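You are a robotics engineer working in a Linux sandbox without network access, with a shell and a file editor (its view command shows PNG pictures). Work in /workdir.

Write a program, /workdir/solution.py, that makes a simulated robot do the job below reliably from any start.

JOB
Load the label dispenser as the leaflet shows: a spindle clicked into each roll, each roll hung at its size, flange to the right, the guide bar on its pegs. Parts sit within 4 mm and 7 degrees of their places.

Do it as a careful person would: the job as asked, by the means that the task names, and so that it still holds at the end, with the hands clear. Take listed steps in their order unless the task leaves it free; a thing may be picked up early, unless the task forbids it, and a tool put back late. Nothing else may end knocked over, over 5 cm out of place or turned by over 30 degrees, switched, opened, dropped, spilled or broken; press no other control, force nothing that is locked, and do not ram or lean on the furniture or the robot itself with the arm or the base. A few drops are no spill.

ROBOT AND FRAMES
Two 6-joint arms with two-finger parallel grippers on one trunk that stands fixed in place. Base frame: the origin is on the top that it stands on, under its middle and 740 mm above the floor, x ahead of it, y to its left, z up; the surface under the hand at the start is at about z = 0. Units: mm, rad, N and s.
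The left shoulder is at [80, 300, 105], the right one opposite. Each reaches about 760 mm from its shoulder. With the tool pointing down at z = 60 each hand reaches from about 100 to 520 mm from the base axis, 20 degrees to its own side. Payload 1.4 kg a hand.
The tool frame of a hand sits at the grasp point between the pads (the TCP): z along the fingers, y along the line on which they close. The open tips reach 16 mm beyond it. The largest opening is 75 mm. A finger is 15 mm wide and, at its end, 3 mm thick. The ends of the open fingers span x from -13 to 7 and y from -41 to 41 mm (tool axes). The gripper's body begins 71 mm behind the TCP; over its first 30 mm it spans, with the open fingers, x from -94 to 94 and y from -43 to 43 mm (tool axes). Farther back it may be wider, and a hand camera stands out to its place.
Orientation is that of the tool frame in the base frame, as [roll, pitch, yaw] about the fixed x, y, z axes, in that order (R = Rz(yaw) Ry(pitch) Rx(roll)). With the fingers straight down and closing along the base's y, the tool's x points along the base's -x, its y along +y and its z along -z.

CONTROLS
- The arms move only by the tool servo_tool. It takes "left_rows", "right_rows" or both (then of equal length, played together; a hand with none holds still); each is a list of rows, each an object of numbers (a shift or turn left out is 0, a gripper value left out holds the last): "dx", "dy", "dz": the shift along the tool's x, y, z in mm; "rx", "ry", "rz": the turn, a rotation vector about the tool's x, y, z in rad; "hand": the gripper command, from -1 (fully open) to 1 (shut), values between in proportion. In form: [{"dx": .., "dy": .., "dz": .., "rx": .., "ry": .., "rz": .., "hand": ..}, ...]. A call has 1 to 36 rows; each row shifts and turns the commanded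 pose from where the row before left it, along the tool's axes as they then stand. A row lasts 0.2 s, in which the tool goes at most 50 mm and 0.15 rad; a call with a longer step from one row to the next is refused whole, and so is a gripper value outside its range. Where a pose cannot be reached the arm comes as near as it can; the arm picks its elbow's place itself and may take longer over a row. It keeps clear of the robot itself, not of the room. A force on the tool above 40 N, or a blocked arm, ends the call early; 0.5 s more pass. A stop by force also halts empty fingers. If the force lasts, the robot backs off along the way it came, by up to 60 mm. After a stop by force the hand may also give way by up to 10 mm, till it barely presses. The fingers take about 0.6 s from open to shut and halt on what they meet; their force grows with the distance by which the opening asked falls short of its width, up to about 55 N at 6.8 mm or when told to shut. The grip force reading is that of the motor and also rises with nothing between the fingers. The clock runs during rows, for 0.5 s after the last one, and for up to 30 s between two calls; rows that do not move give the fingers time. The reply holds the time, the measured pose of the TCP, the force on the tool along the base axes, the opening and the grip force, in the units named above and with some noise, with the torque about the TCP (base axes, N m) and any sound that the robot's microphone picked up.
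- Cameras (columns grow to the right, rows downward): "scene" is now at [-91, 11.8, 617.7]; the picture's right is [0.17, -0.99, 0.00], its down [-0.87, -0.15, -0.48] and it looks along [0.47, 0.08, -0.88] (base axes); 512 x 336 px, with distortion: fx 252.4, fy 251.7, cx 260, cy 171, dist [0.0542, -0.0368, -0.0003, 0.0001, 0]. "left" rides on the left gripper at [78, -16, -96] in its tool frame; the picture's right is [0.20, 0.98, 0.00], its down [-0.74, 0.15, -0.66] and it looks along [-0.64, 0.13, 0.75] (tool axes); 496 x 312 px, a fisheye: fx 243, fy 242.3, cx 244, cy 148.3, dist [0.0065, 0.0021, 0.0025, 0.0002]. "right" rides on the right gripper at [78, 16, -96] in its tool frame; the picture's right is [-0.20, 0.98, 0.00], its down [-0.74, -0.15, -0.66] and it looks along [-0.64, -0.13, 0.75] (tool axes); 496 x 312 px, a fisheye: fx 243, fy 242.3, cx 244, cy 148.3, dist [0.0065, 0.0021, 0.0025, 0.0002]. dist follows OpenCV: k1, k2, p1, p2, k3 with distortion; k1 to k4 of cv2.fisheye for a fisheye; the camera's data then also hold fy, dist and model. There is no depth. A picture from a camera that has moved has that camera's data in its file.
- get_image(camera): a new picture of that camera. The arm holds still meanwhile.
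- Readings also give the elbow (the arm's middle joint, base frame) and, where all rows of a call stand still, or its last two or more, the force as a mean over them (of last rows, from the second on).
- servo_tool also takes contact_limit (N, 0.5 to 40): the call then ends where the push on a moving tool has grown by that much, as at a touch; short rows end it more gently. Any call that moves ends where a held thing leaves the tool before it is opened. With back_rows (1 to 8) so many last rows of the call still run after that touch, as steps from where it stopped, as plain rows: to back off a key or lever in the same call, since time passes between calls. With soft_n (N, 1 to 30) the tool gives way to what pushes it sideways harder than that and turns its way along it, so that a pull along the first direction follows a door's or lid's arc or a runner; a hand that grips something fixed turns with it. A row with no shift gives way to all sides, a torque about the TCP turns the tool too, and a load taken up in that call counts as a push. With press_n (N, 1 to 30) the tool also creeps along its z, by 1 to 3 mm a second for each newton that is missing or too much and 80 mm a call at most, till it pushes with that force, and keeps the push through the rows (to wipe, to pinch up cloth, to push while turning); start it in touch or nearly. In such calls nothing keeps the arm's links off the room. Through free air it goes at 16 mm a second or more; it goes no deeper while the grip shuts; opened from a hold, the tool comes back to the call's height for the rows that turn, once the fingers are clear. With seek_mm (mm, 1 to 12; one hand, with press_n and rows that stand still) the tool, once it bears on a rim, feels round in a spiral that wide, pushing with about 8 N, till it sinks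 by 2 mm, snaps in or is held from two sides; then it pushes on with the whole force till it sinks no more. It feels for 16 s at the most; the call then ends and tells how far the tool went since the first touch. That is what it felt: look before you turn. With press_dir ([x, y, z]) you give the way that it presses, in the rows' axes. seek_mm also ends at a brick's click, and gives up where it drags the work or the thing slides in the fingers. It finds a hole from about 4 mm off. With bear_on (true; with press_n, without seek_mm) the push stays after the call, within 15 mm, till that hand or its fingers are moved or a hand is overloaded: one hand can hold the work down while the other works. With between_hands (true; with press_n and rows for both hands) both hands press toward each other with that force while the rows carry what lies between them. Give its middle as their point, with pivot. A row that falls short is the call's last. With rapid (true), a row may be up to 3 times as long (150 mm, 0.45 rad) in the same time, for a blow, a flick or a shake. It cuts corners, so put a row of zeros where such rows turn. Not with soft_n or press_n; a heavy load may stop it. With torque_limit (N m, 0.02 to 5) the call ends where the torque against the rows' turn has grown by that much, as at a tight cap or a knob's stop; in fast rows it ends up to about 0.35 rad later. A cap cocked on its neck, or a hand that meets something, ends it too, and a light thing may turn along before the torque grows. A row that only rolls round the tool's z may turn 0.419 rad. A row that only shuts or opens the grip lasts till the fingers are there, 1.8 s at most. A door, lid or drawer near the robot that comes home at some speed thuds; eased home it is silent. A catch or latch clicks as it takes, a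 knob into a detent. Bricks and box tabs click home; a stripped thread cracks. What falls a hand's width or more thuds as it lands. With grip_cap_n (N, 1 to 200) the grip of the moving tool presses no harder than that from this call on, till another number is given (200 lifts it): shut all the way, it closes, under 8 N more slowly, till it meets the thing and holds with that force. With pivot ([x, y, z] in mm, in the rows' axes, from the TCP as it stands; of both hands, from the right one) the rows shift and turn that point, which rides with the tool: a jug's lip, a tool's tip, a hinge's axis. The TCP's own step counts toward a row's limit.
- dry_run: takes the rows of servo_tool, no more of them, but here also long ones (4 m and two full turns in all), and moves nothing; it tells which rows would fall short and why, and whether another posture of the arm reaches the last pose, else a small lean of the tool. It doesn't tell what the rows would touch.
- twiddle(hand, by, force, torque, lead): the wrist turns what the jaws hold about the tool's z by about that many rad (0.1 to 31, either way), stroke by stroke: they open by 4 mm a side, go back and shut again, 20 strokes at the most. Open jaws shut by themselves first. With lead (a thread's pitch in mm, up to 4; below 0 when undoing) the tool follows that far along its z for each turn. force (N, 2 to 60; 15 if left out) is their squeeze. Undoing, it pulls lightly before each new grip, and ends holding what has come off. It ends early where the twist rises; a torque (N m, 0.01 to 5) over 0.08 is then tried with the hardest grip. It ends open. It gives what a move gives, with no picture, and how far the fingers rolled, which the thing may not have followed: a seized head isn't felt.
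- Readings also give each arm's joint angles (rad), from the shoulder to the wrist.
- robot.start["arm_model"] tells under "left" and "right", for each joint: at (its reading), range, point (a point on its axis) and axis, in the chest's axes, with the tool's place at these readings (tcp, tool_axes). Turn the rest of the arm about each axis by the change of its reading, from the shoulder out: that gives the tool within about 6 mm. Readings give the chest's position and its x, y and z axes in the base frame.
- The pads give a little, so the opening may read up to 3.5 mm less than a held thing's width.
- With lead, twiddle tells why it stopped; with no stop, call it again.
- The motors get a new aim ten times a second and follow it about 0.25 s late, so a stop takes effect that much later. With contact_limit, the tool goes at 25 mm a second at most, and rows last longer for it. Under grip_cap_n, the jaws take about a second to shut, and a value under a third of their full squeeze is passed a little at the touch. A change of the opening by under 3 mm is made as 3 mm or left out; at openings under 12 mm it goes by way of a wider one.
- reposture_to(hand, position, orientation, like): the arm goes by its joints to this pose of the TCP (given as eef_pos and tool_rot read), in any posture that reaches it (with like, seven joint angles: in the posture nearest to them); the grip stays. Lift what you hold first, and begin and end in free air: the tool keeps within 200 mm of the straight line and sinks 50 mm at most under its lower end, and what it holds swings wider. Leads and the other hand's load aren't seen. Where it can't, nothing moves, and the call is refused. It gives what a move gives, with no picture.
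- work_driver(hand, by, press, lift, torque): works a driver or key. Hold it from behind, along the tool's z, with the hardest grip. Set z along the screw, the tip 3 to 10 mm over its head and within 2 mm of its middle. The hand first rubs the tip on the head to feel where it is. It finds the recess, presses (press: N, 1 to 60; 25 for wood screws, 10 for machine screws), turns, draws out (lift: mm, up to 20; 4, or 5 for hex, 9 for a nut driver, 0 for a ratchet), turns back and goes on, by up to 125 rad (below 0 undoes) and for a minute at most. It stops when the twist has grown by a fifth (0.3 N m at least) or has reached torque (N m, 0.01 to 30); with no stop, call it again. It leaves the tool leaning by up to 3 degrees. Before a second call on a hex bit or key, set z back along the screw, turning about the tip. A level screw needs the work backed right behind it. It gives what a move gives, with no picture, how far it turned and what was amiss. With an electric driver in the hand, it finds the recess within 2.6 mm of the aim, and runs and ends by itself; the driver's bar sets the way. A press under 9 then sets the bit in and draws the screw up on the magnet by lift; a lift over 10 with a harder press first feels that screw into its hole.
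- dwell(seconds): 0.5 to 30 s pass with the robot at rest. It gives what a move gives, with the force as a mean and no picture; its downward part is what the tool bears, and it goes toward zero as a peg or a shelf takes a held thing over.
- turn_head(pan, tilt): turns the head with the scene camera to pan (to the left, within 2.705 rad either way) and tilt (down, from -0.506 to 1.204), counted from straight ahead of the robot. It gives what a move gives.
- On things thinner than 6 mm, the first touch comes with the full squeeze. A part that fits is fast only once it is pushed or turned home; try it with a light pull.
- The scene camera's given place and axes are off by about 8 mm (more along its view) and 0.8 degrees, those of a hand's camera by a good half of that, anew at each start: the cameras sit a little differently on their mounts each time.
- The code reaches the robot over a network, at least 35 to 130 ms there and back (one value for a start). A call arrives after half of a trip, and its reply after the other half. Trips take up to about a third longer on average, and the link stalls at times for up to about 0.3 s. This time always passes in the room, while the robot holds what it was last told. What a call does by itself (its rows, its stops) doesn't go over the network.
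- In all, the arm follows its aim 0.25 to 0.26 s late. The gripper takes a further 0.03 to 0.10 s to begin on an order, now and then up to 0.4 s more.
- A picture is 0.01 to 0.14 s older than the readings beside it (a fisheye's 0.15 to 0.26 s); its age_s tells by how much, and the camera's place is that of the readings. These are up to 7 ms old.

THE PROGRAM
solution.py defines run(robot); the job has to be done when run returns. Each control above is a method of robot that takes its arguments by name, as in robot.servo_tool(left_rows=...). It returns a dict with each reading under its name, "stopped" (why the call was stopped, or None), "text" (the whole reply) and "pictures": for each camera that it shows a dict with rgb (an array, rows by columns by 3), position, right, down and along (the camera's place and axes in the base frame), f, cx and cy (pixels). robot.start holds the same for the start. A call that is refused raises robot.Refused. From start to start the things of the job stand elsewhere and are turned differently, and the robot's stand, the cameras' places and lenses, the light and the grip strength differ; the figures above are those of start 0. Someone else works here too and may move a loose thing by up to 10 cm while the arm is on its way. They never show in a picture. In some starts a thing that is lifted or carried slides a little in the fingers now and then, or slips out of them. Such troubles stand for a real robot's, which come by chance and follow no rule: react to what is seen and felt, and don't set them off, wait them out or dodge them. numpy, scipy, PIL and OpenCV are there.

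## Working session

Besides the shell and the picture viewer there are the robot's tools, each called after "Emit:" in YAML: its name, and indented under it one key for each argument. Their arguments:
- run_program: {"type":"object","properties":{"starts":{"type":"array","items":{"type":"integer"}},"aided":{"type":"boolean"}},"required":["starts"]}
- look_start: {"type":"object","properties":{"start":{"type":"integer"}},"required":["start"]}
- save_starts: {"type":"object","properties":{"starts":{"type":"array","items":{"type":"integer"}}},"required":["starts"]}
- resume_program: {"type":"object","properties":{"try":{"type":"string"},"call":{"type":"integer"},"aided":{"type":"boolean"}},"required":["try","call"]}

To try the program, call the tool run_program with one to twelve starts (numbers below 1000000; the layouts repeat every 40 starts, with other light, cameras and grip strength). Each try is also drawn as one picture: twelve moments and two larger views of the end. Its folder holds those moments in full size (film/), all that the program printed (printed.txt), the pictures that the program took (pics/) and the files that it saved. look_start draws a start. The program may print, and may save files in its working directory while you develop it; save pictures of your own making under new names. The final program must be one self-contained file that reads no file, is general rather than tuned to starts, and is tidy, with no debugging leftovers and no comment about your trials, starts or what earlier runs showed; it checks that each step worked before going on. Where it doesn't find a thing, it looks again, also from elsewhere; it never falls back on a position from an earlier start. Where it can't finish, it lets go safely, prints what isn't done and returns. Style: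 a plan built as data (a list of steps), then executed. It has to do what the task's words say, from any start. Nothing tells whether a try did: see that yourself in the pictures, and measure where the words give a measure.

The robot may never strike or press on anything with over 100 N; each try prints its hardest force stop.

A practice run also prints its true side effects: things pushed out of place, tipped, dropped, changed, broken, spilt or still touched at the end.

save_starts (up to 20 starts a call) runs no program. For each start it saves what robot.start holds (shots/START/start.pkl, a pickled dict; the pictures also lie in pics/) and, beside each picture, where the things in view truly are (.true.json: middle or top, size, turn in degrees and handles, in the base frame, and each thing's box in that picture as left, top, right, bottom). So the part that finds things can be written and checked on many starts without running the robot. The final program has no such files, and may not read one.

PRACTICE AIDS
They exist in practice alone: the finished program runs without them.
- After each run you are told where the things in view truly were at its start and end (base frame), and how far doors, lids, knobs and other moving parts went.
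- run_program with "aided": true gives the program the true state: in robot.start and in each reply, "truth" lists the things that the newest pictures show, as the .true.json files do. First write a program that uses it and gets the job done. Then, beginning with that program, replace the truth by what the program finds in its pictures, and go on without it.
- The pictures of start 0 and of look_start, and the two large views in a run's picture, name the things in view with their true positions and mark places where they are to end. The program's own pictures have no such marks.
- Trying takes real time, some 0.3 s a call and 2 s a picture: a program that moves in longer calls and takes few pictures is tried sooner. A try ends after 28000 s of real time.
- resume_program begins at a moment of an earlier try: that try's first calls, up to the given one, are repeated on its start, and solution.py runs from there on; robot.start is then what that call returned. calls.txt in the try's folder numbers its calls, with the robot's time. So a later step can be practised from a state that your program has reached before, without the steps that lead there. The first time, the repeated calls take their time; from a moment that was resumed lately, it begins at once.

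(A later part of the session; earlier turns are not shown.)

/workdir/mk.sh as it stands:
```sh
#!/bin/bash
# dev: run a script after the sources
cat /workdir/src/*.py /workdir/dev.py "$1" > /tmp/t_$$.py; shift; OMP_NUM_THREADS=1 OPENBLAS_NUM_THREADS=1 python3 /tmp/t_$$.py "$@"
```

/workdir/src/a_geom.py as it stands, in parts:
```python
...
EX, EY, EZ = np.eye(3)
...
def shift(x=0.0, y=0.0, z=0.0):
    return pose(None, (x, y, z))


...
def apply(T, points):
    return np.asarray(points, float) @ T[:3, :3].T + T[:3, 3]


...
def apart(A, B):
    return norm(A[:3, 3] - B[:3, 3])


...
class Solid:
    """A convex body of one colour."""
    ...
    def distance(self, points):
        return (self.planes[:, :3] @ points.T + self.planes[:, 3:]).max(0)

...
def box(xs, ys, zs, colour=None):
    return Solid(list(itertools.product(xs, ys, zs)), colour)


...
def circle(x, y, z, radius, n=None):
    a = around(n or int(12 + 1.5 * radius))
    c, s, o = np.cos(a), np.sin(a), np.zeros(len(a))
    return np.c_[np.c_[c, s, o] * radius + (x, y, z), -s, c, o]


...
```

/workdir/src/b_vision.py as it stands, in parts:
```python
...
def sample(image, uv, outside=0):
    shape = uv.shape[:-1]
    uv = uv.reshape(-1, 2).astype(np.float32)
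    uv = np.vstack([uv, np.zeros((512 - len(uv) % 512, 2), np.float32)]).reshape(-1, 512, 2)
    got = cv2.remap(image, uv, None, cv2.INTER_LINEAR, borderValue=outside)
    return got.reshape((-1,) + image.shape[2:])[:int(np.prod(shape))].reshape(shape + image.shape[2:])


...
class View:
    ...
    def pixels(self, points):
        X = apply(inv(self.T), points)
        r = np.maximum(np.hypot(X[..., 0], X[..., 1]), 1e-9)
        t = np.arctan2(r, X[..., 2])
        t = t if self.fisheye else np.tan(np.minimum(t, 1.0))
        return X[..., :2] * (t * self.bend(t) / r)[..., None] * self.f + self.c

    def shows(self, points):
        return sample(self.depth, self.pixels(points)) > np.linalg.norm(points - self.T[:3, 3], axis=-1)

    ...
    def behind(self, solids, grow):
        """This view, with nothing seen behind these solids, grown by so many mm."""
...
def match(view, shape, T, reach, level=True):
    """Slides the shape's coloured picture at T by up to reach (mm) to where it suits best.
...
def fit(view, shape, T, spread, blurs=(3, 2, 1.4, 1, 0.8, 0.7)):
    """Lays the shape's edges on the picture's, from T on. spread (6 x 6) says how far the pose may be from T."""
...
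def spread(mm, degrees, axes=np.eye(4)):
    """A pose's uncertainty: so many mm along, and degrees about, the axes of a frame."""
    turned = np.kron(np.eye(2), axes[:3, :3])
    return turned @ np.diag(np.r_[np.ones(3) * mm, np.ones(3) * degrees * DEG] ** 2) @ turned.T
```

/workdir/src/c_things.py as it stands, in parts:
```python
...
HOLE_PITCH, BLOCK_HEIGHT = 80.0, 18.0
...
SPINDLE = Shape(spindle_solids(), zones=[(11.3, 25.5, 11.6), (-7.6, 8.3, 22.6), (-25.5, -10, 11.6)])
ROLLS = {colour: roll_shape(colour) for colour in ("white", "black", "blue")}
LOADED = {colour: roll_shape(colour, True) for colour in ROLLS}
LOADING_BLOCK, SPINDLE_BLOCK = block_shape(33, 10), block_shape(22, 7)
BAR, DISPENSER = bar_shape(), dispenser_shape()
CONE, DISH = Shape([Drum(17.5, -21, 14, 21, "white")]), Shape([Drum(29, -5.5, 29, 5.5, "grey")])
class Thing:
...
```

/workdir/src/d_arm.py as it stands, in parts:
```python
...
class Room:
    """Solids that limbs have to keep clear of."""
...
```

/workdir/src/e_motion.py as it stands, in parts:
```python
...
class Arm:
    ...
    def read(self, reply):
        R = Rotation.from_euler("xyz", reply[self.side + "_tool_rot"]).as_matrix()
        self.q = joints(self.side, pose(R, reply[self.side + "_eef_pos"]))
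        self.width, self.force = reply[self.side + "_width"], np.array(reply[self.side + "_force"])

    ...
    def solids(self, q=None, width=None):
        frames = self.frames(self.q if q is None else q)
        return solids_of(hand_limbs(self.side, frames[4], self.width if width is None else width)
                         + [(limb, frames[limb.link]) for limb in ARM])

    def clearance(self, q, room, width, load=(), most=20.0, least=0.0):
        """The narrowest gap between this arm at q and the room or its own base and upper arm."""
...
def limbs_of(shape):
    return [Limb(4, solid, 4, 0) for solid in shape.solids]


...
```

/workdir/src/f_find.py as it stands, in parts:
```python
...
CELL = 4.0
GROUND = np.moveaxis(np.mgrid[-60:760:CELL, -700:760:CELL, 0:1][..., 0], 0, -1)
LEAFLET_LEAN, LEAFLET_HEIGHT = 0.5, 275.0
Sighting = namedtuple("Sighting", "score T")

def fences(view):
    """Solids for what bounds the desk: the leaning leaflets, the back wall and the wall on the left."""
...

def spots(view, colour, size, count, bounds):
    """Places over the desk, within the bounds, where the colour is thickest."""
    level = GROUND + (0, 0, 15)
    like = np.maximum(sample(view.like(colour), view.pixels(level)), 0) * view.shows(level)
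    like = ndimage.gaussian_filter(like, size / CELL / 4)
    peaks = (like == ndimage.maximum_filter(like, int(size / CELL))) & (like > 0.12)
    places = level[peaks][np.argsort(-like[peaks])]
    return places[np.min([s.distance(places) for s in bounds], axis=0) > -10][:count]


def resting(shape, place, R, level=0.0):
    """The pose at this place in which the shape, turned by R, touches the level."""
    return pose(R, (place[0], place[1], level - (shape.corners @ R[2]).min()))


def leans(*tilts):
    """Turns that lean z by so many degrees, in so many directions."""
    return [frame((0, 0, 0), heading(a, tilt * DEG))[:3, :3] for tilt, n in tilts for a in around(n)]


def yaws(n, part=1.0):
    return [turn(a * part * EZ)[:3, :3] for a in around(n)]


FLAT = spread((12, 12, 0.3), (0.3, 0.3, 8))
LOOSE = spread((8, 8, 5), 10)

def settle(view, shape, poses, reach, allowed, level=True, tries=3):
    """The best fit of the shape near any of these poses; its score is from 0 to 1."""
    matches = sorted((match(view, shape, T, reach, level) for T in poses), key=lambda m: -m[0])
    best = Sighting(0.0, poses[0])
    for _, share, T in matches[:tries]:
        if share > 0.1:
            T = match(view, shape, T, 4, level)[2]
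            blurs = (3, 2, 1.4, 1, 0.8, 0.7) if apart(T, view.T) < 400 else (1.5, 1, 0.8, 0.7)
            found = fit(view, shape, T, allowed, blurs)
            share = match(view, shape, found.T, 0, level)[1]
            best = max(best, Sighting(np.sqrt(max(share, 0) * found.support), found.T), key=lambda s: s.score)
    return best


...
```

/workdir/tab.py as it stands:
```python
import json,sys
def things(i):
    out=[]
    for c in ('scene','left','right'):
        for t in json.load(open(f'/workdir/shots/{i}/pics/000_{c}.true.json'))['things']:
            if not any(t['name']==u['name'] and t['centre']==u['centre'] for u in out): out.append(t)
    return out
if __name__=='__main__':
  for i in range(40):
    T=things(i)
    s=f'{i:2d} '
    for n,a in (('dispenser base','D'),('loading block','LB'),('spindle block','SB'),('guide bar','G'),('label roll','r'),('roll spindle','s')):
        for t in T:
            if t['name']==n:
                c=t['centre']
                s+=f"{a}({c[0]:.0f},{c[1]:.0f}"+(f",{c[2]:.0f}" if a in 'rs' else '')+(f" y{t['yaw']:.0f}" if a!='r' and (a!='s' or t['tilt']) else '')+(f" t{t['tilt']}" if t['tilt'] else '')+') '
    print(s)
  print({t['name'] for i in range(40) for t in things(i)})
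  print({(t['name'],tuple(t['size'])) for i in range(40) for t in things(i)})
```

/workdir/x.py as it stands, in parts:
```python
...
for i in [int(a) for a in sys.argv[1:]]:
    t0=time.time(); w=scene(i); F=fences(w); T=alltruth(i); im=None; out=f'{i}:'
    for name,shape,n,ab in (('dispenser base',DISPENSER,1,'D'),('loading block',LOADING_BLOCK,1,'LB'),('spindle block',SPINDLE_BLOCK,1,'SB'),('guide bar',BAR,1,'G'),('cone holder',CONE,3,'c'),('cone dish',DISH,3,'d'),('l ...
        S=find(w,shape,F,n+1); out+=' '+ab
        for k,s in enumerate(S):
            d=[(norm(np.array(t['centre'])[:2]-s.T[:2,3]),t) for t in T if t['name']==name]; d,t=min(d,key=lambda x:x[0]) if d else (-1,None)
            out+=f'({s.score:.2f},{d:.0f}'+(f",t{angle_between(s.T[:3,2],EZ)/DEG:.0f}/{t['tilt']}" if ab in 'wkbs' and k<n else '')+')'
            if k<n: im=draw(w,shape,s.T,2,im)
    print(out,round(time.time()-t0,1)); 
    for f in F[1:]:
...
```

View /workdir/v/a.png

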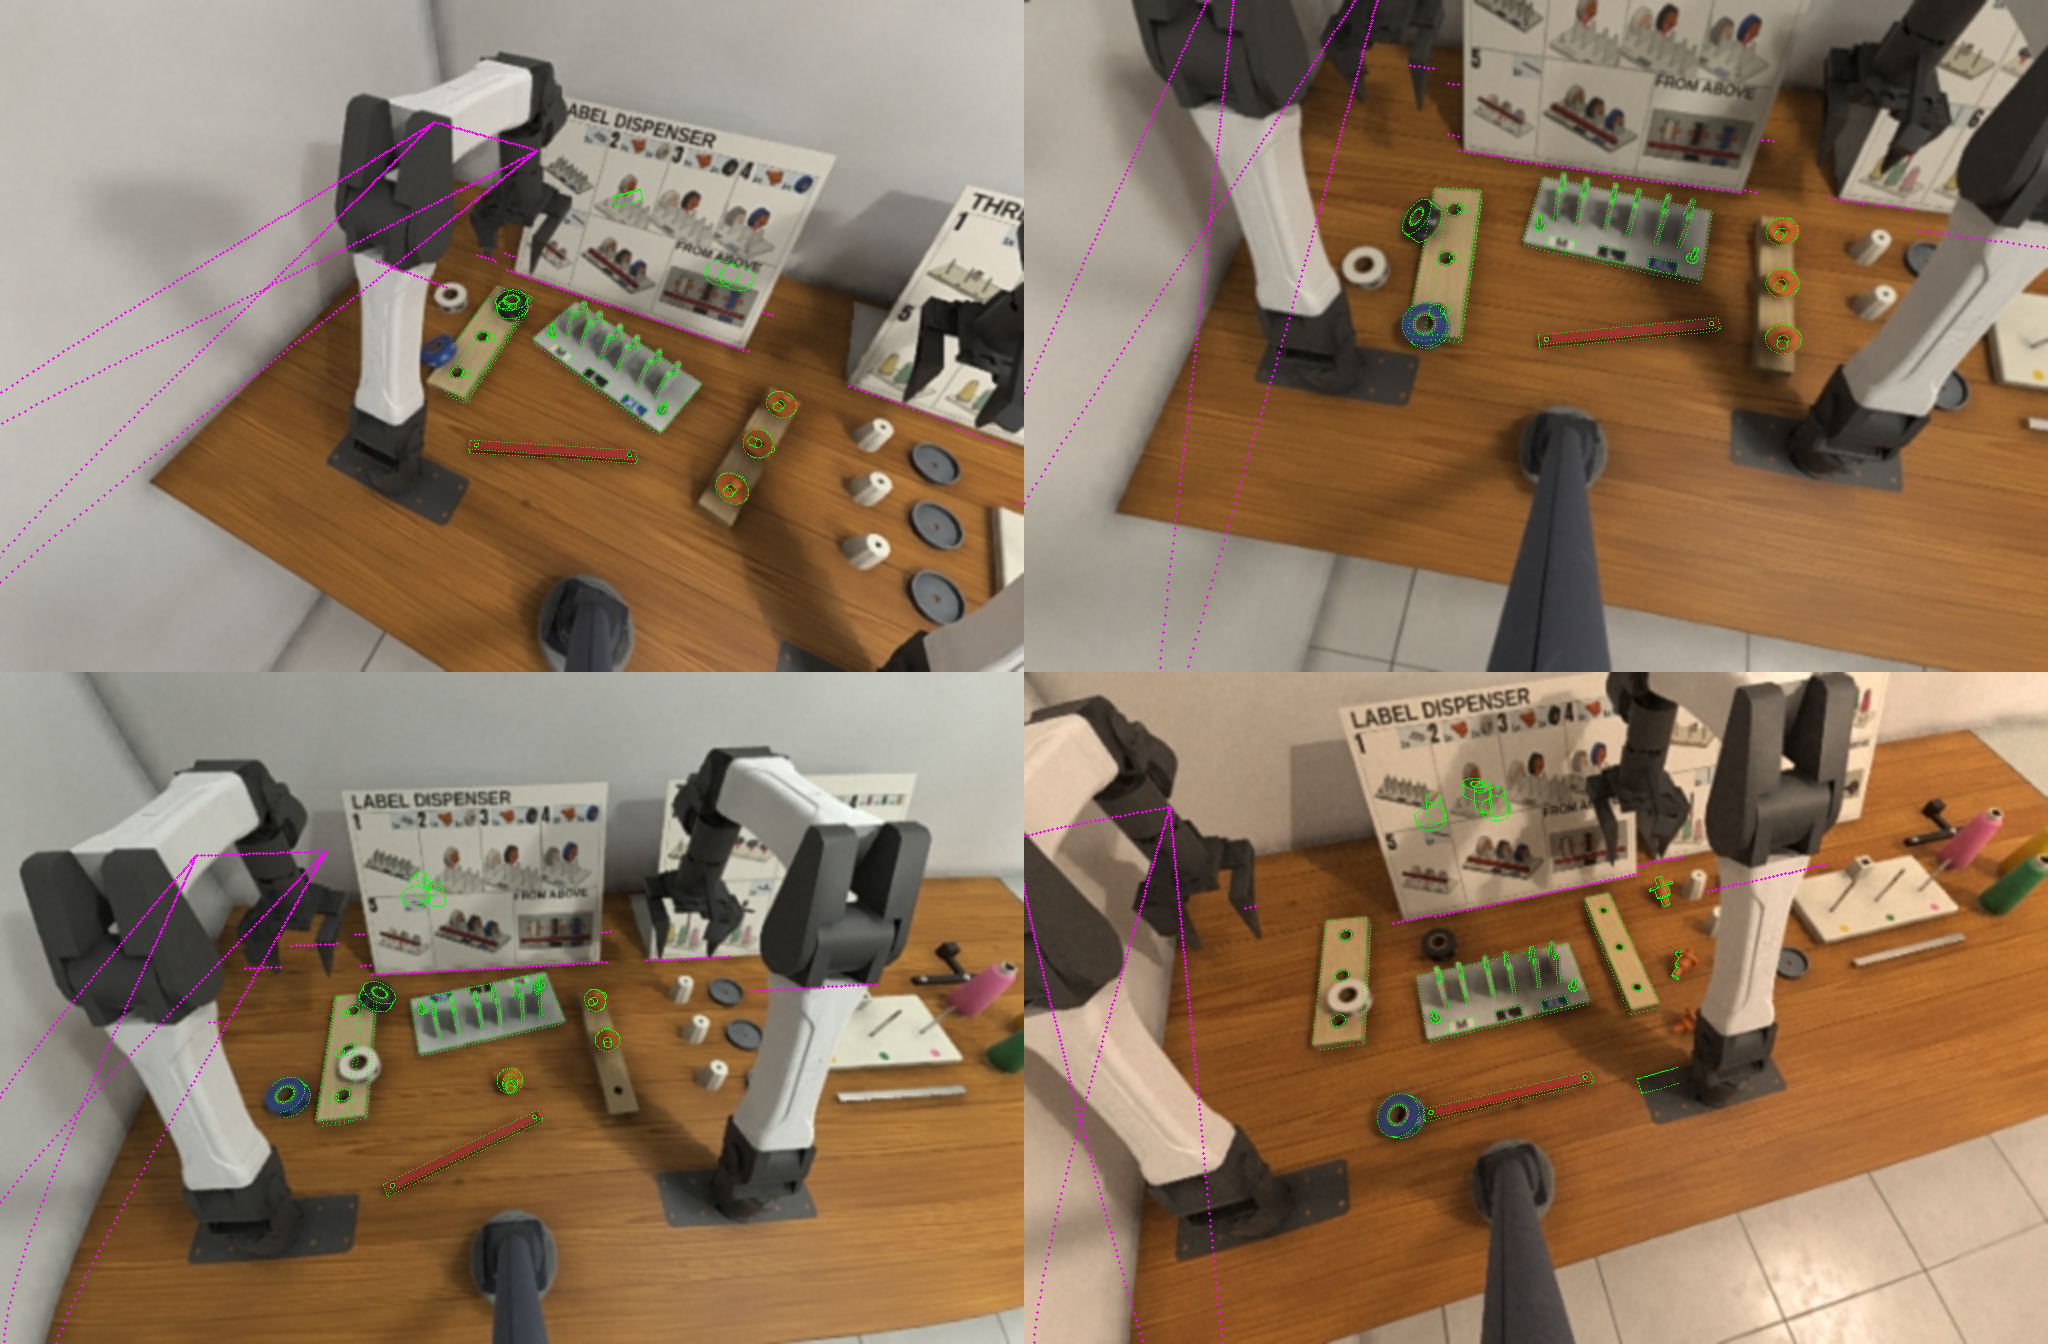

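```bash
cd /workdir && python3 - <<'E'
s=open('src/f_find.py').read()
a=s.index('def spots'); b=s.index('def resting')
s=s[:a]+'''def spots(view, colour, size, count):
    """Places over the desk where the colour is thickest."""
    level = GROUND + (0, 0, 15)
    like = np.maximum(sample(view.like(colour), view.pixels(level)), 0) * view.shows(level)
    like = ndimage.gaussian_filter(like, size / CELL / 4)
    peaks = (like == ndimage.maximum_filter(like, int(size / CELL))) & (like > 0.12)
    return level[peaks][np.argsort(-like[peaks])][:count]


'''+s[b:]
a=s.index('def settle'); 
s=s[:a]+'''def pin_down(view, shape, T, allowed, level=True):
    """The shape fitted from T on, with a score from 0 to 1."""
    blurs = (3, 2, 1.4, 1, 0.8, 0.7) if apart(T, view.T) < 400 else (1.5, 1, 0.8, 0.7)
    found = fit(view, shape, T, allowed, blurs)
    return Sighting(float(np.sqrt(max(match(view, shape, found.T, 0, level)[1], 0) * found.support)), found.T)


Kind = namedtuple("Kind", "colour size turns allowed least")
KINDS = {
    DISPENSER: Kind("grey", 130, yaws(36), FLAT, 0.5),
    LOADING_BLOCK: Kind("pine", 110, yaws(18, 0.5), FLAT, 0.3),
    SPINDLE_BLOCK: Kind("pine", 110, yaws(18, 0.5), FLAT, 0.3),
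    BAR: Kind("red", 120, yaws(36, 0.5), spread((12, 12, 3), (1, 1, 8)), 0.35),
    CONE: Kind("white", 36, yaws(1), FLAT, 0.55),
    DISH: Kind("grey", 56, yaws(1), FLAT, 0.6),
    SPINDLE: Kind("orange", 36, leans((0, 1), (67, 16), (135, 8)), LOOSE, 0.4),
    **{shape: Kind(colour, 56, leans((0, 1), (20, 6), (36, 10), (62, 10), (90, 12)), LOOSE, 0.45)
       for colour, shape in ROLLS.items()},
    **{shape: Kind(colour, 56, leans((0, 1), (35, 10), (90, 16), (145, 10)), LOOSE, 0.45)
       for colour, shape in LOADED.items()},
}


def find_at(view, shape, place, reach, others):
    """The shape near this place, in whichever way it rests on the desk or on the others (a Room)."""
    kind, guesses = KINDS[shape], []
    for R in kind.turns:
        start = resting(shape, place, R)
        guesses.append(match(view, shape, start, reach))
        if kind.allowed is LOOSE and R[2, 2] > 0.99:
            guesses.append(match(view, shape, shift(0, 0, 2.5 if shape is SPINDLE else BLOCK_HEIGHT) @ start, reach))
    sightings = [Sighting(0.0, start)]
    for _, share, T in sorted(guesses, key=lambda guess: -guess[0]):
        if share > 0.1 and len(sightings) < 5 and credible(shape, T, others):
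            sightings.append(pin_down(view, shape, match(view, shape, T, 4)[2], kind.allowed))
    return max(sightings, key=lambda s: s.score)


def credible(shape, T, others):
    """Whether the shape at T lies neither deep in one of the others nor in the air."""
    if KINDS[shape].allowed is not LOOSE:
        return min(s.distance(T[None, :3, 3] + 4 * EZ)[0] for s in others.solids) > 0
    standing = T[2, 2] > 0.97 and shape not in ROLLS.values()
    limbs = limbs_of(shape)
    room = others.clearance([(limb, T) for limb in (limbs[:2] if standing else limbs)], 25, -99)
    return room > -7 and (room < 8 + 14 * standing or apply(T, shape.corners)[:, 2].min() < 1)


def find(view, shape, others, count=1):
    """Up to so many things of this shape anywhere on the desk, the surest first."""
    kind, found = KINDS[shape], []
    places = spots(view, kind.colour, kind.size, count + 9)
    for new in sorted((find_at(view, shape, p, 0.55 * kind.size, others) for p in places), key=lambda s: -s.score):
        if new.score > kind.least and all(apart(new.T, old.T) > 25 for old in found):
            found.append(new)
    return found[:count]


'''
s=s.replace('''Sighting = namedtuple''','''STAND = [Solid(np.vstack([circle(0, 0, 0, 56), circle(0, 0, 30, 56), circle(-70, 0, 560, 45)])[:, :3]),
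         box((18, 102), (196, 404), (0, 8)), box((18, 102), (-404, -196), (0, 8))]
DESK = box((-900, 1200), (-1200, 1200), (-100, 0))
Sighting = namedtuple''')
open('src/f_find.py','w').write(s)
s=open('x.py').read()
s=s.replace("F=fences(w);","F=fences(w); w=w.behind(F[:1]+F[2:]+STAND[1:],2); O=F+STAND;")
s=s.replace("S=find(w,shape,F,n+1); out+=' '+ab","S=find(w,shape,Room(O),n+1); out+=' '+ab; new=[x for s in S[:n] for x in Thing('',shape,s.T).solids()]")
s=s.replace("    print(out","        O=O+new; w=w.behind(new,0)\n    print(out")
s=s.replace("('cone holder',CONE,3,'c'),('cone dish',DISH,3,'d'),","").replace("SPINDLE,3,'s'))","SPINDLE,3,'s'),('cone holder',CONE,3,'c'),('cone dish',DISH,3,'d'))")
s=s.replace("out+=f'({s.score:.2f},{d:.0f}'+","out+=f'({100*s.score:.0f},{d:.0f}'+")
open('x.py','w').write(s)
E
(./mk.sh x.py 0 2 4 5 6 7 8 11 12 13 > o1.txt &  ./mk.sh x.py 1 3 9 38 14 18 21 26 30 35 > o2.txt; wait); cat o1.txt o2.txt
```

```text
0: D(77,9) LB(36,397) SB G(72,10) w k(72,492,t69/0)(68,14) b(73,10,t20/0) s(80,13,t70/67)(74,14,t74/67)(70,12,t75/67) c d 3.5
2: D(73,13) LB(49,10) SB(30,-1) G(80,10) w k(72,528,t39/23)(70,12) b s(80,15,t70/67) c d 2.9
4: D(74,12) LB(42,6) SB(59,10) G(81,8) w k(87,502,t73/0)(69,9) b(59,7,t8/0) s(71,6,t55/67)(66,10,t65/67) c d 3.2
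5: D(76,7) LB(51,10) SB(38,10) G(81,9) w k(82,436,t69/0)(72,424) b(61,11,t27/34) s(72,12,t64/67) c d 3.4
6: D(76,8) LB(43,10)(36,449) SB(84,6) G(77,9) w k(70,504,t41/0)(63,13) b(59,11,t7/0) s(81,6,t70/67)(77,6,t57/67)(68,6,t75/67) c d 3.3
7: D(81,11) LB(39,2) SB G(70,4) w k(56,502,t38/0)(50,123) b s(72,16,t54/0)(67,20,t68/0)(64,15,t58/0) c d 2.7
8: D(76,11) LB(57,7) SB G(79,4) w k(84,527,t73/0)(76,6) b(68,6,t9/0) s(73,5,t134/67)(61,23,t60/0)(61,19,t47/0) c d 3.3
11: D(76,35) LB(78,20) SB(44,25) G(79,16) w k(83,546,t72/0)(68,26) b(48,20,t17/29) s(73,33,t59/67)(72,33,t4/0)(69,22,t4/0) c d 3.5
12: D LB(87,8) SB G(73,3) w k(57,323,t96/20)(55,23) b(63,12,t11/0) s(62,1,t53/67)(61,24,t65/0)(52,21,t54/0) c d 3.6
13: D(79,19) LB SB(64,6)(31,491) G(80,4) w(86,25,t6/0)(68,494) k(76,524,t110/0)(69,11) b(75,20,t9/0) s(83,8,t61/67)(57,6,t68/67) c d(65,6) 3.5
1: D LB(60,8) SB G(75,6) w k(76,11,t10/0)(70,592) b s(67,30,t64/0)(66,21,t57/0)(65,22,t51/0) c d 3.2
3: D(73,16) LB(64,6) SB G(75,9) w k(57,6,t35/40)(53,615) b(68,7,t14/0) s(70,21,t66/0)(64,18,t63/0)(58,17,t56/0) c d 3.5
9: D(77,9) LB(64,5) SB(41,7) G(76,2) w k(77,8,t36/39)(52,515) b(63,3,t3/0) s(77,13,t131/67)(72,7,t2/0) c d 3.1
38: D(79,23) LB(63,13)(38,439) SB(81,14) G(76,12) w(75,224,t89/0)(71,125) k(85,356,t73/13)(67,10) b(73,12,t11/13) s(75,16,t55/67)(45,12,t67/67) c d(66,762)(63,370) 3.6
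14: D(79,9) LB(70,5) SB(33,7) G(77,7) w k(70,8,t18/0)(52,377) b(68,6,t7/0) s(77,2,t67/67)(59,6,t4/0) c d 3.5
18: D(83,20) LB(79,16) SB G(75,7) w k(83,491,t73/33)(72,12) b(59,16,t26/33) s(73,27,t55/0)(71,33,t64/0)(71,35,t63/0) c d 3.0
21: D LB(33,438) SB G(72,10) w k(77,533,t111/0)(77,9) b s(76,12,t70/67)(58,13,t72/67)(56,13,t62/67) c d 3.1
26: D(77,20) LB(88,7) SB G(74,6) w k(84,498,t73/0)(64,6) b(68,5,t7/0) s(72,28,t55/0)(71,38,t67/0)(57,32,t63/0) c d 3.5
30: D(74,18) LB(74,2) SB G(73,7) w k(73,511,t110/33)(69,1) b(58,1,t3/0) s(64,9,t2/0)(60,3,t145/67) c d 3.1
35: D(76,7) LB(73,5) SB(35,4) G(81,2) w k(75,451,t74/32)(70,2) b(74,3,t20/32) s(83,3,t65/67)(74,6,t2/0) c d 3.0
```

```bash
cd /workdir && ls && wc -l src/*.py dev.py && cat src/a_geom.py src/b_vision.py
```

```text
cal.py
cam.py
dev.py
e1.py
e2.py
e3.py
e4.py
e5.py
fg.py
fitd.pkl
fitd.py
fits.py
k1.py
kin.py
lib0.py
mk.sh
mont.py
o1.txt
o2.txt
old_vision.py
pics
runs
shots
solution.py
src
start0
t.py
tab.py
top.py
up.py
v
x.py
y.py
zoom.py
  191 src/a_geom.py
  185 src/b_vision.py
   76 src/c_things.py
  103 src/d_arm.py
  153 src/e_motion.py
  117 src/f_find.py
   22 dev.py
  847 total
import copy
import itertools
from collections import namedtuple
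from functools import lru_cache

import cv2
import numpy as np
from scipy import ndimage
from scipy.optimize import least_squares
from scipy.spatial import ConvexHull
from scipy.spatial.transform import Rotation


class Trouble(Exception):
    """A step did not go as meant; the text says what was seen or felt."""


# ---------------------------------------------------------------- poses (mm, rad, 4 x 4 matrices)

DEG = np.pi / 180
EX, EY, EZ = np.eye(3)


def unit(v):
    v = np.asarray(v, float)
    return v / np.maximum(np.linalg.norm(v, axis=-1, keepdims=True), 1e-9)


def norm(v):
    return float(np.linalg.norm(v))


def pose(R=None, p=(0, 0, 0)):
    T = np.eye(4)
    if R is not None:
        T[:3, :3] = R
    T[:3, 3] = p
    return T


def shift(x=0.0, y=0.0, z=0.0):
    return pose(None, (x, y, z))


def turn(vector):
    return pose(cv2.Rodrigues(np.asarray(vector, float))[0])


def turn_of(T):
    return Rotation.from_matrix(T[:3, :3]).as_rotvec()


def inv(T):
    return pose(T[:3, :3].T, -T[:3, :3].T @ T[:3, 3])


def apply(T, points):
    return np.asarray(points, float) @ T[:3, :3].T + T[:3, 3]


def nudge(T, d):
    """T shifted by d[:3] and turned by d[3:] about its own origin, both along the outer axes."""
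    return pose(turn(d[3:])[:3, :3] @ T[:3, :3], T[:3, 3] + d[:3])


def gap(A, B):
    """The nudge that takes B to A."""
    return np.r_[A[:3, 3] - B[:3, 3], turn_of(A @ inv(B))]


def apart(A, B):
    return norm(A[:3, 3] - B[:3, 3])


def frame(p, z, y=EY):
    """The pose at p with this z axis, its y axis as near to y as can be."""
    z = unit(z)
    x = np.cross(y, z)
    x = unit(x if norm(x) > 1e-6 else np.cross(np.roll(z, 1) + 0.1, z))
    return pose(np.column_stack([x, np.cross(z, x), z]), p)


def heading(angle, tilt=np.pi / 2):
    """The direction that leans from straight up by tilt, toward this angle about z."""
    return np.array([np.cos(angle) * np.sin(tilt), np.sin(angle) * np.sin(tilt), np.cos(tilt)])


def angle_between(a, b):
    return float(np.arccos(np.clip(unit(a) @ unit(b), -1, 1)))


def around(n):
    return np.arange(n) * 2 * np.pi / n


# ---------------------------------------------------------------- solids and shapes

class Solid:
    """A convex body of one colour."""

    def __init__(self, corners, colour=None, planes=None):
        self.corners, self.colour = np.asarray(corners, float), colour
        self.planes = np.unique(ConvexHull(corners).equations.round(4), axis=0) if planes is None else planes

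    def moved(self, T):
        normals = self.planes[:, :3] @ T[:3, :3].T
        return Solid(apply(T, self.corners), self.colour, np.c_[normals, self.planes[:, 3] - normals @ T[:3, 3]])

    def distance(self, points):
        return (self.planes[:, :3] @ points.T + self.planes[:, 3:]).max(0)

    def entry(self, eye, rays, grow=0.0):
        """At which multiple of each ray from the eye the solid, grown a little, begins; inf for a miss."""
        start = self.planes[:, :3] @ eye + self.planes[:, 3] - grow
        rate = self.planes[:, :3] @ rays.T
        t = -start[:, None] / np.where(np.abs(rate) < 1e-9, 1e-9, rate)
        near, far = np.where(rate < 0, t, 0).max(0), np.where(rate >= 0, t, np.inf).min(0)
        return np.where(near < far, near, np.inf)

    def skin(self, step):
        """Points all over the surface, about a step apart; the corners are among them."""
        points = [self.corners]
        for a, b, c in self.corners[ConvexHull(self.corners).simplices]:
            n = int(2 * max(norm(a - b), norm(b - c), norm(c - a)) / step) + 1
            i, j = np.nonzero(np.add.outer(np.arange(n + 1), np.arange(n + 1)) <= n)
            points.append(a + np.outer(i, b - a) / n + np.outer(j, c - a) / n)
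        points = np.vstack(points)
        faces = (np.abs(points @ self.planes[:, :3].T + self.planes[:, 3]) < 0.05).sum(1)
        points = points[np.argsort(-faces, kind="stable")]
        first = np.unique(np.floor(points / step), axis=0, return_index=True)[1]
        return np.vstack([self.corners, points[first]])


def box(xs, ys, zs, colour=None):
    return Solid(list(itertools.product(xs, ys, zs)), colour)


def line(a, b, step=3.0):
    """Points along an edge, each followed by the edge's direction."""
    a, b = np.array(a, float), np.array(b, float)
    n = max(1, int(round(norm(b - a) / step)))
    return np.c_[a + (b - a) * ((np.arange(n) + 0.5) / n)[:, None], np.tile(unit(b - a), (n, 1))]


def chain(corners, step=3.0):
    return np.vstack([line(a, b, step) for a, b in zip(corners, corners[1:])])


def rectangle(xs, ys, z, step=4.0):
    return chain([(xs[i], ys[j], z) for i, j in ((0, 0), (1, 0), (1, 1), (0, 1), (0, 0))], step)


def circle(x, y, z, radius, n=None):
    a = around(n or int(12 + 1.5 * radius))
    c, s, o = np.cos(a), np.sin(a), np.zeros(len(a))
    return np.c_[np.c_[c, s, o] * radius + (x, y, z), -s, c, o]


class Drum(Solid):
    """A round solid along z, with the radius r0 at z0 and r1 at z1."""

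    def __init__(self, r0, z0, r1, z1, colour=None, x=0.0, y=0.0):
        self.wall = x, y, r0, z0, r1, z1
        self.rims = np.vstack([circle(x, y, z0, r0), circle(x, y, z1, r1)])
        n = 24 if r0 > 15 else 16
        super().__init__(np.vstack([circle(x, y, z0, r0, n), circle(x, y, z1, r1, n)])[:, :3], colour)

    def flanks(self, eye):
        """The two lines along which the wall turns away from the eye."""
        x, y, r0, z0, r1, z1 = self.wall
        e = eye - (x, y, z0)
        cosine = (r0 + (r1 - r0) * e[2] / (z1 - z0)) / max(np.hypot(e[0], e[1]), 1e-6)
        ways = [heading(np.arctan2(e[1], e[0]) + side * np.arccos(cosine)) for side in (-1, 1) if abs(cosine) < 0.97]
        return [line(r0 * way + (x, y, z0), r1 * way + (x, y, z1), 2.0) for way in ways]


class Shape:
    """A kind of thing: its solids, the edges that show on it, and thin marks that only have a colour."""

    def __init__(self, solids, edges=(), marks=(), zones=()):
        self.solids, self.marks, self.zones = list(solids), list(marks), list(zones)
        self.drums = [s for s in self.solids if isinstance(s, Drum)]
        self.edges = np.vstack(list(edges) + [d.rims for d in self.drums])
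        self.corners = np.vstack([s.corners for s in self.solids])

    def outline(self, eye):
        """The edge points that are seen from the eye, with their directions."""
        points = np.vstack([self.edges] + [f for d in self.drums for f in d.flanks(eye)])
        return points[np.min([s.entry(eye, points[:, :3] - eye, -0.2) for s in self.solids], axis=0) > 1]


# ---------------------------------------------------------------- pictures

DESK_TINT = np.array([0.39, 0.60])      # log red/green and log green/blue of the desk's wood

# How much a pixel speaks for a colour (1 or more: fully; -1 or less: against), from its two tints and its light.
COLOURS = {
    "desk": lambda a, b, light: np.minimum((a - 0.23) / 0.05, (b - 0.27) / 0.06),
    "orange": lambda a, b, light: np.minimum((a - 0.52) / 0.07, (b - 0.36) / 0.1),
    "red": lambda a, b, light: np.minimum((a - 0.58) / 0.12, (0.42 - b) / 0.12),
    "blue": lambda a, b, light: (-0.22 - a - b) / 0.15,
    "grey": lambda a, b, light: (0.3 - np.abs(a + b - 0.05)) / 0.12,
    "white": lambda a, b, light: np.minimum((0.3 - np.abs(a + b - 0.1)) / 0.12, (light + 0.35) / 0.4),
    "black": lambda a, b, light: np.minimum((0.4 - np.abs(a + b - 0.12)) / 0.15, (-0.15 - light) / 0.3),
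    "pine": lambda a, b, light: np.minimum(np.minimum(0.29 - a, b - 0.2), 0.1 - a + 0.4 * b) / 0.04,
    "card": lambda a, b, light: (a - 0.13) / 0.08,
    "hole": lambda a, b, light: (0.1 - light) / 0.3,
}


def sample(image, uv, outside=0):
    shape = uv.shape[:-1]
    uv = uv.reshape(-1, 2).astype(np.float32)
    uv = np.vstack([uv, np.zeros((512 - len(uv) % 512, 2), np.float32)]).reshape(-1, 512, 2)
    got = cv2.remap(image, uv, None, cv2.INTER_LINEAR, borderValue=outside)
    return got.reshape((-1,) + image.shape[2:])[:int(np.prod(shape))].reshape(shape + image.shape[2:])


def camera_pose(picture):
    axes = np.column_stack([picture["right"], picture["down"], picture["along"]])
    return pose(Rotation.from_matrix(axes).as_matrix(), picture["position"])


class View:
    """One picture with its lens. T is the camera's pose; depth holds how far each pixel sees unhindered."""

    def __init__(self, picture, T, tint=None):
        self.T = T
        self.f = np.array([picture["f"], picture.get("fy", picture["f"])])
        self.c = np.array([picture["cx"], picture["cy"]])
        self.k = np.array(picture["dist"], float)
        self.fisheye = picture["model"] == "fisheye"
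        self.rgb = cv2.GaussianBlur(np.asarray(picture["rgb"], np.float32), (0, 0), 0.6)
        self.size = np.array(self.rgb.shape[1::-1])
        self.rays = self.rays_of(np.moveaxis(np.indices(self.size), 0, -1).transpose(1, 0, 2))
        self.depth = np.pad(1e4 * (self.rays[2:-2, 2:-2, 2] > np.cos(59 * DEG)), 2).astype(np.float32)
        log = np.log(self.rgb + 8)
        tints = np.dstack([log[..., 0] - log[..., 1], log[..., 1] - log[..., 2]])
        wood = (np.abs(tints - DESK_TINT) < (0.15, 0.25)).all(-1)
        self.tint = np.median(tints[wood], axis=0) if tint is None else tint
        tints = tints - self.tint + DESK_TINT
        self.tones = tints[..., 0], tints[..., 1], log[..., 1] - (np.median(log[wood, 1]) if wood.any() else 4.5)
        self.maps = {}

    def like(self, colour):
        if colour not in self.maps:
            self.maps[colour] = np.clip(COLOURS[colour](*self.tones), -1, 1).astype(np.float32)
        return self.maps[colour]

    def bend(self, t):
        k, t2 = self.k, t * t
        return 1 + t2 * (k[0] + t2 * (k[1] + (t2 * (k[2] + t2 * k[3]) if self.fisheye else 0)))

    def rays_of(self, uv):
        """The directions of these pixels, in the camera's frame."""
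        d = (np.asarray(uv, float) - self.c) / self.f
        t = r = np.maximum(np.linalg.norm(d, axis=-1), 1e-9)
        for _ in range(4):
            t = r / self.bend(t)
        t = t if self.fisheye else np.arctan(t)
        return np.concatenate([d * (np.sin(t) / r)[..., None], np.cos(t)[..., None]], -1)

    def pixels(self, points):
        X = apply(inv(self.T), points)
        r = np.maximum(np.hypot(X[..., 0], X[..., 1]), 1e-9)
        t = np.arctan2(r, X[..., 2])
        t = t if self.fisheye else np.tan(np.minimum(t, 1.0))
        return X[..., :2] * (t * self.bend(t) / r)[..., None] * self.f + self.c

    def shows(self, points):
        return sample(self.depth, self.pixels(points)) > np.linalg.norm(points - self.T[:3, 3], axis=-1)

    def window(self, points, border):
        uv = self.pixels(points)
        return (np.clip(uv.min(0) - border, 0, self.size).astype(int),
                np.clip(uv.max(0) + border + 1, 0, self.size).astype(int))

    def behind(self, solids, grow):
        """This view, with nothing seen behind these solids, grown by so many mm."""
        view = copy.copy(self)
        view.depth = depth = self.depth.copy()
        for solid in solids:
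            c = solid.corners
            (u0, v0), (u1, v1) = self.window((c[:, None] + c[::3]).reshape(-1, 3) / 2, 6 + 2 * grow)
            rays = self.rays[v0:v1:2, u0:u1:2]
            if rays.size:
                found = solid.moved(inv(self.T)).entry(np.zeros(3), rays.reshape(-1, 3), grow)
                found = np.where(found > 0, found, np.inf).reshape(rays.shape[:2]).repeat(2, 0).repeat(2, 1)
                depth[v0:v1, u0:u1] = np.minimum(depth[v0:v1, u0:u1], found[:v1 - v0, :u1 - u0])
        return view


def match(view, shape, T, reach, level=True):
    """Slides the shape's coloured picture at T by up to reach (mm) to where it suits best.

    Gives the area that speaks for it there, the share of its area that this is, and the pose: at the same height
    if level, else at the same distance from the camera."""
    eye, distance = view.T[:3, 3], apart(T, view.T)
    scale = view.f[0] / distance
    lo, hi = view.window(apply(T, shape.corners), 1)
    stride = int(np.sqrt(np.prod(hi - lo) / 1500)) + 1
    rays = view.rays[lo[1]:hi[1]:stride, lo[0]:hi[0]:stride]
    if not rays.size:
        return 0.0, 0.0, T
    local, bodies = inv(T) @ view.T, shape.solids + shape.marks
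    hits = np.array([b.entry(local[:3, 3], rays.reshape(-1, 3) @ local[:3, :3].T) for b in bodies])
    colours = np.where(np.isfinite(hits.min(0)), np.array([b.colour for b in bodies])[hits.argmin(0)], "")
    n = int(reach * scale) + 1
    wide = np.arange(lo[1] - n, hi[1] + n), np.arange(lo[0] - n, hi[0] + n)
    wide = np.ix_(np.clip(wide[0], 0, view.size[1] - 1), np.clip(wide[1], 0, view.size[0] - 1))
    free = view.depth[wide] > distance - 12
    score, area = np.zeros((2 * n + 1, 2 * n + 1), np.float32), 1e-6
    for colour in set(colours) - {""}:
        stamp = np.zeros((hi - lo)[::-1], np.float32)
        stamp[::stride, ::stride] = (colours == colour).reshape(rays.shape[:2]) * (stride / scale) ** 2
        score += cv2.matchTemplate(view.like(colour)[wide] * free, stamp, cv2.TM_CCORR)
        area += stamp.sum()
    steps = np.arange(-n, n + 1)
    v, u = np.unravel_index(np.argmax(score - 0.03 * area * np.hypot(steps, steps[:, None]) / n), score.shape)
    ray = view.T[:3, :3] @ view.rays_of(view.pixels(T[:3, 3]) + (u - n, v - n))
    length = (T[2, 3] - eye[2]) / ray[2] if level and ray[2] < -0.2 else distance
    return float(score[v, u]), float(score[v, u] / area), pose(T[:3, :3], eye + ray * length)


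def edge_peaks(view, uv, normal, reach):
    """Offsets along the normals, and strengths from 0 to 1, of the colour steps near these pixels."""
    steps = np.arange(-reach - 1.5, reach + 1.6, 0.5)
    spots = uv[:, None] + steps[:, None] * normal[:, None]
    along = normal[:, None, ::-1] * (1, -1)
    colours = sum(sample(view.rgb, spots + k * along) for k in (-1, 0, 1)) / 3
    change, hue = colours[:, 4:] - colours[:, :-4], unit(colours[:, 2:-2] + 8)
    g = np.sqrt(9 * (change ** 2).sum(2) - 8 * (change * hue).sum(2) ** 2)   # a shadow leaves the hue as it is
    left, mid, right = g[:, :-2], g[:, 1:-1], g[:, 2:]
    peak = (mid > left) & (mid >= right)
    offsets = steps[3:-3] + 0.25 * (left - right) / np.minimum(left + right - 2 * mid, -1e-6) * peak
    contrast = mid / (colours.mean(axis=(1, 2))[:, None] + 25)
    return offsets, np.clip((contrast - 0.07) / 0.3, 0, 1) * peak * np.sqrt(mid / (g.max(1, keepdims=True) + 1e-6))


Fit = namedtuple("Fit", "T support seen information")


def fit(view, shape, T, spread, blurs=(3, 2, 1.4, 1, 0.8, 0.7)):
    """Lays the shape's edges on the picture's, from T on. spread (6 x 6) says how far the pose may be from T."""
    prior, start = np.linalg.inv(spread), T
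    result = Fit(T, 0.0, 0.0, np.zeros((6, 6)))
    for blur in blurs:
        edges = shape.outline(apply(inv(T), view.T[:3, 3]))
        shown = view.shows(apply(T, edges[:, :3]))
        if shown.sum() < 12:
            return Fit(start, 0.0, 0.0, np.zeros((6, 6)))
        points, ways = edges[shown, :3], edges[shown, 3:]
        uv = view.pixels(apply(T, points))
        normal = unit((view.pixels(apply(T, points + 0.5 * ways)) - uv)[:, ::-1] * (1, -1))
        offsets, strength = edge_peaks(view, uv, normal, np.ceil(2.5 * blur))
        J = np.stack([((view.pixels(apply(nudge(T, d), points)) - uv) * normal).sum(1) / d.max()
                      for d in np.diag([0.1] * 3 + [0.001] * 3)], 1)
        step = np.zeros(6)
        for _ in range(6):
            weights = strength * np.exp(-0.5 * ((offsets - (J @ step)[:, None]) / blur) ** 2)
            total = weights.sum(1)
            trust = total / (total + 0.15)
            weighted = J.T * trust / (2 * blur) ** 2
            aim = (weights * offsets).sum(1) / (total + 1e-9)
            step = np.linalg.solve(weighted @ J + prior, weighted @ aim - prior @ gap(T, start))
        T = nudge(T, step)
        result = Fit(T, float(trust.mean()), float(shown.mean()), weighted @ J)
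    return result


def spread(mm, degrees, axes=np.eye(4)):
    """A pose's uncertainty: so many mm along, and degrees about, the axes of a frame."""
    turned = np.kron(np.eye(2), axes[:3, :3])
    return turned @ np.diag(np.r_[np.ones(3) * mm, np.ones(3) * degrees * DEG] ** 2) @ turned.T
```

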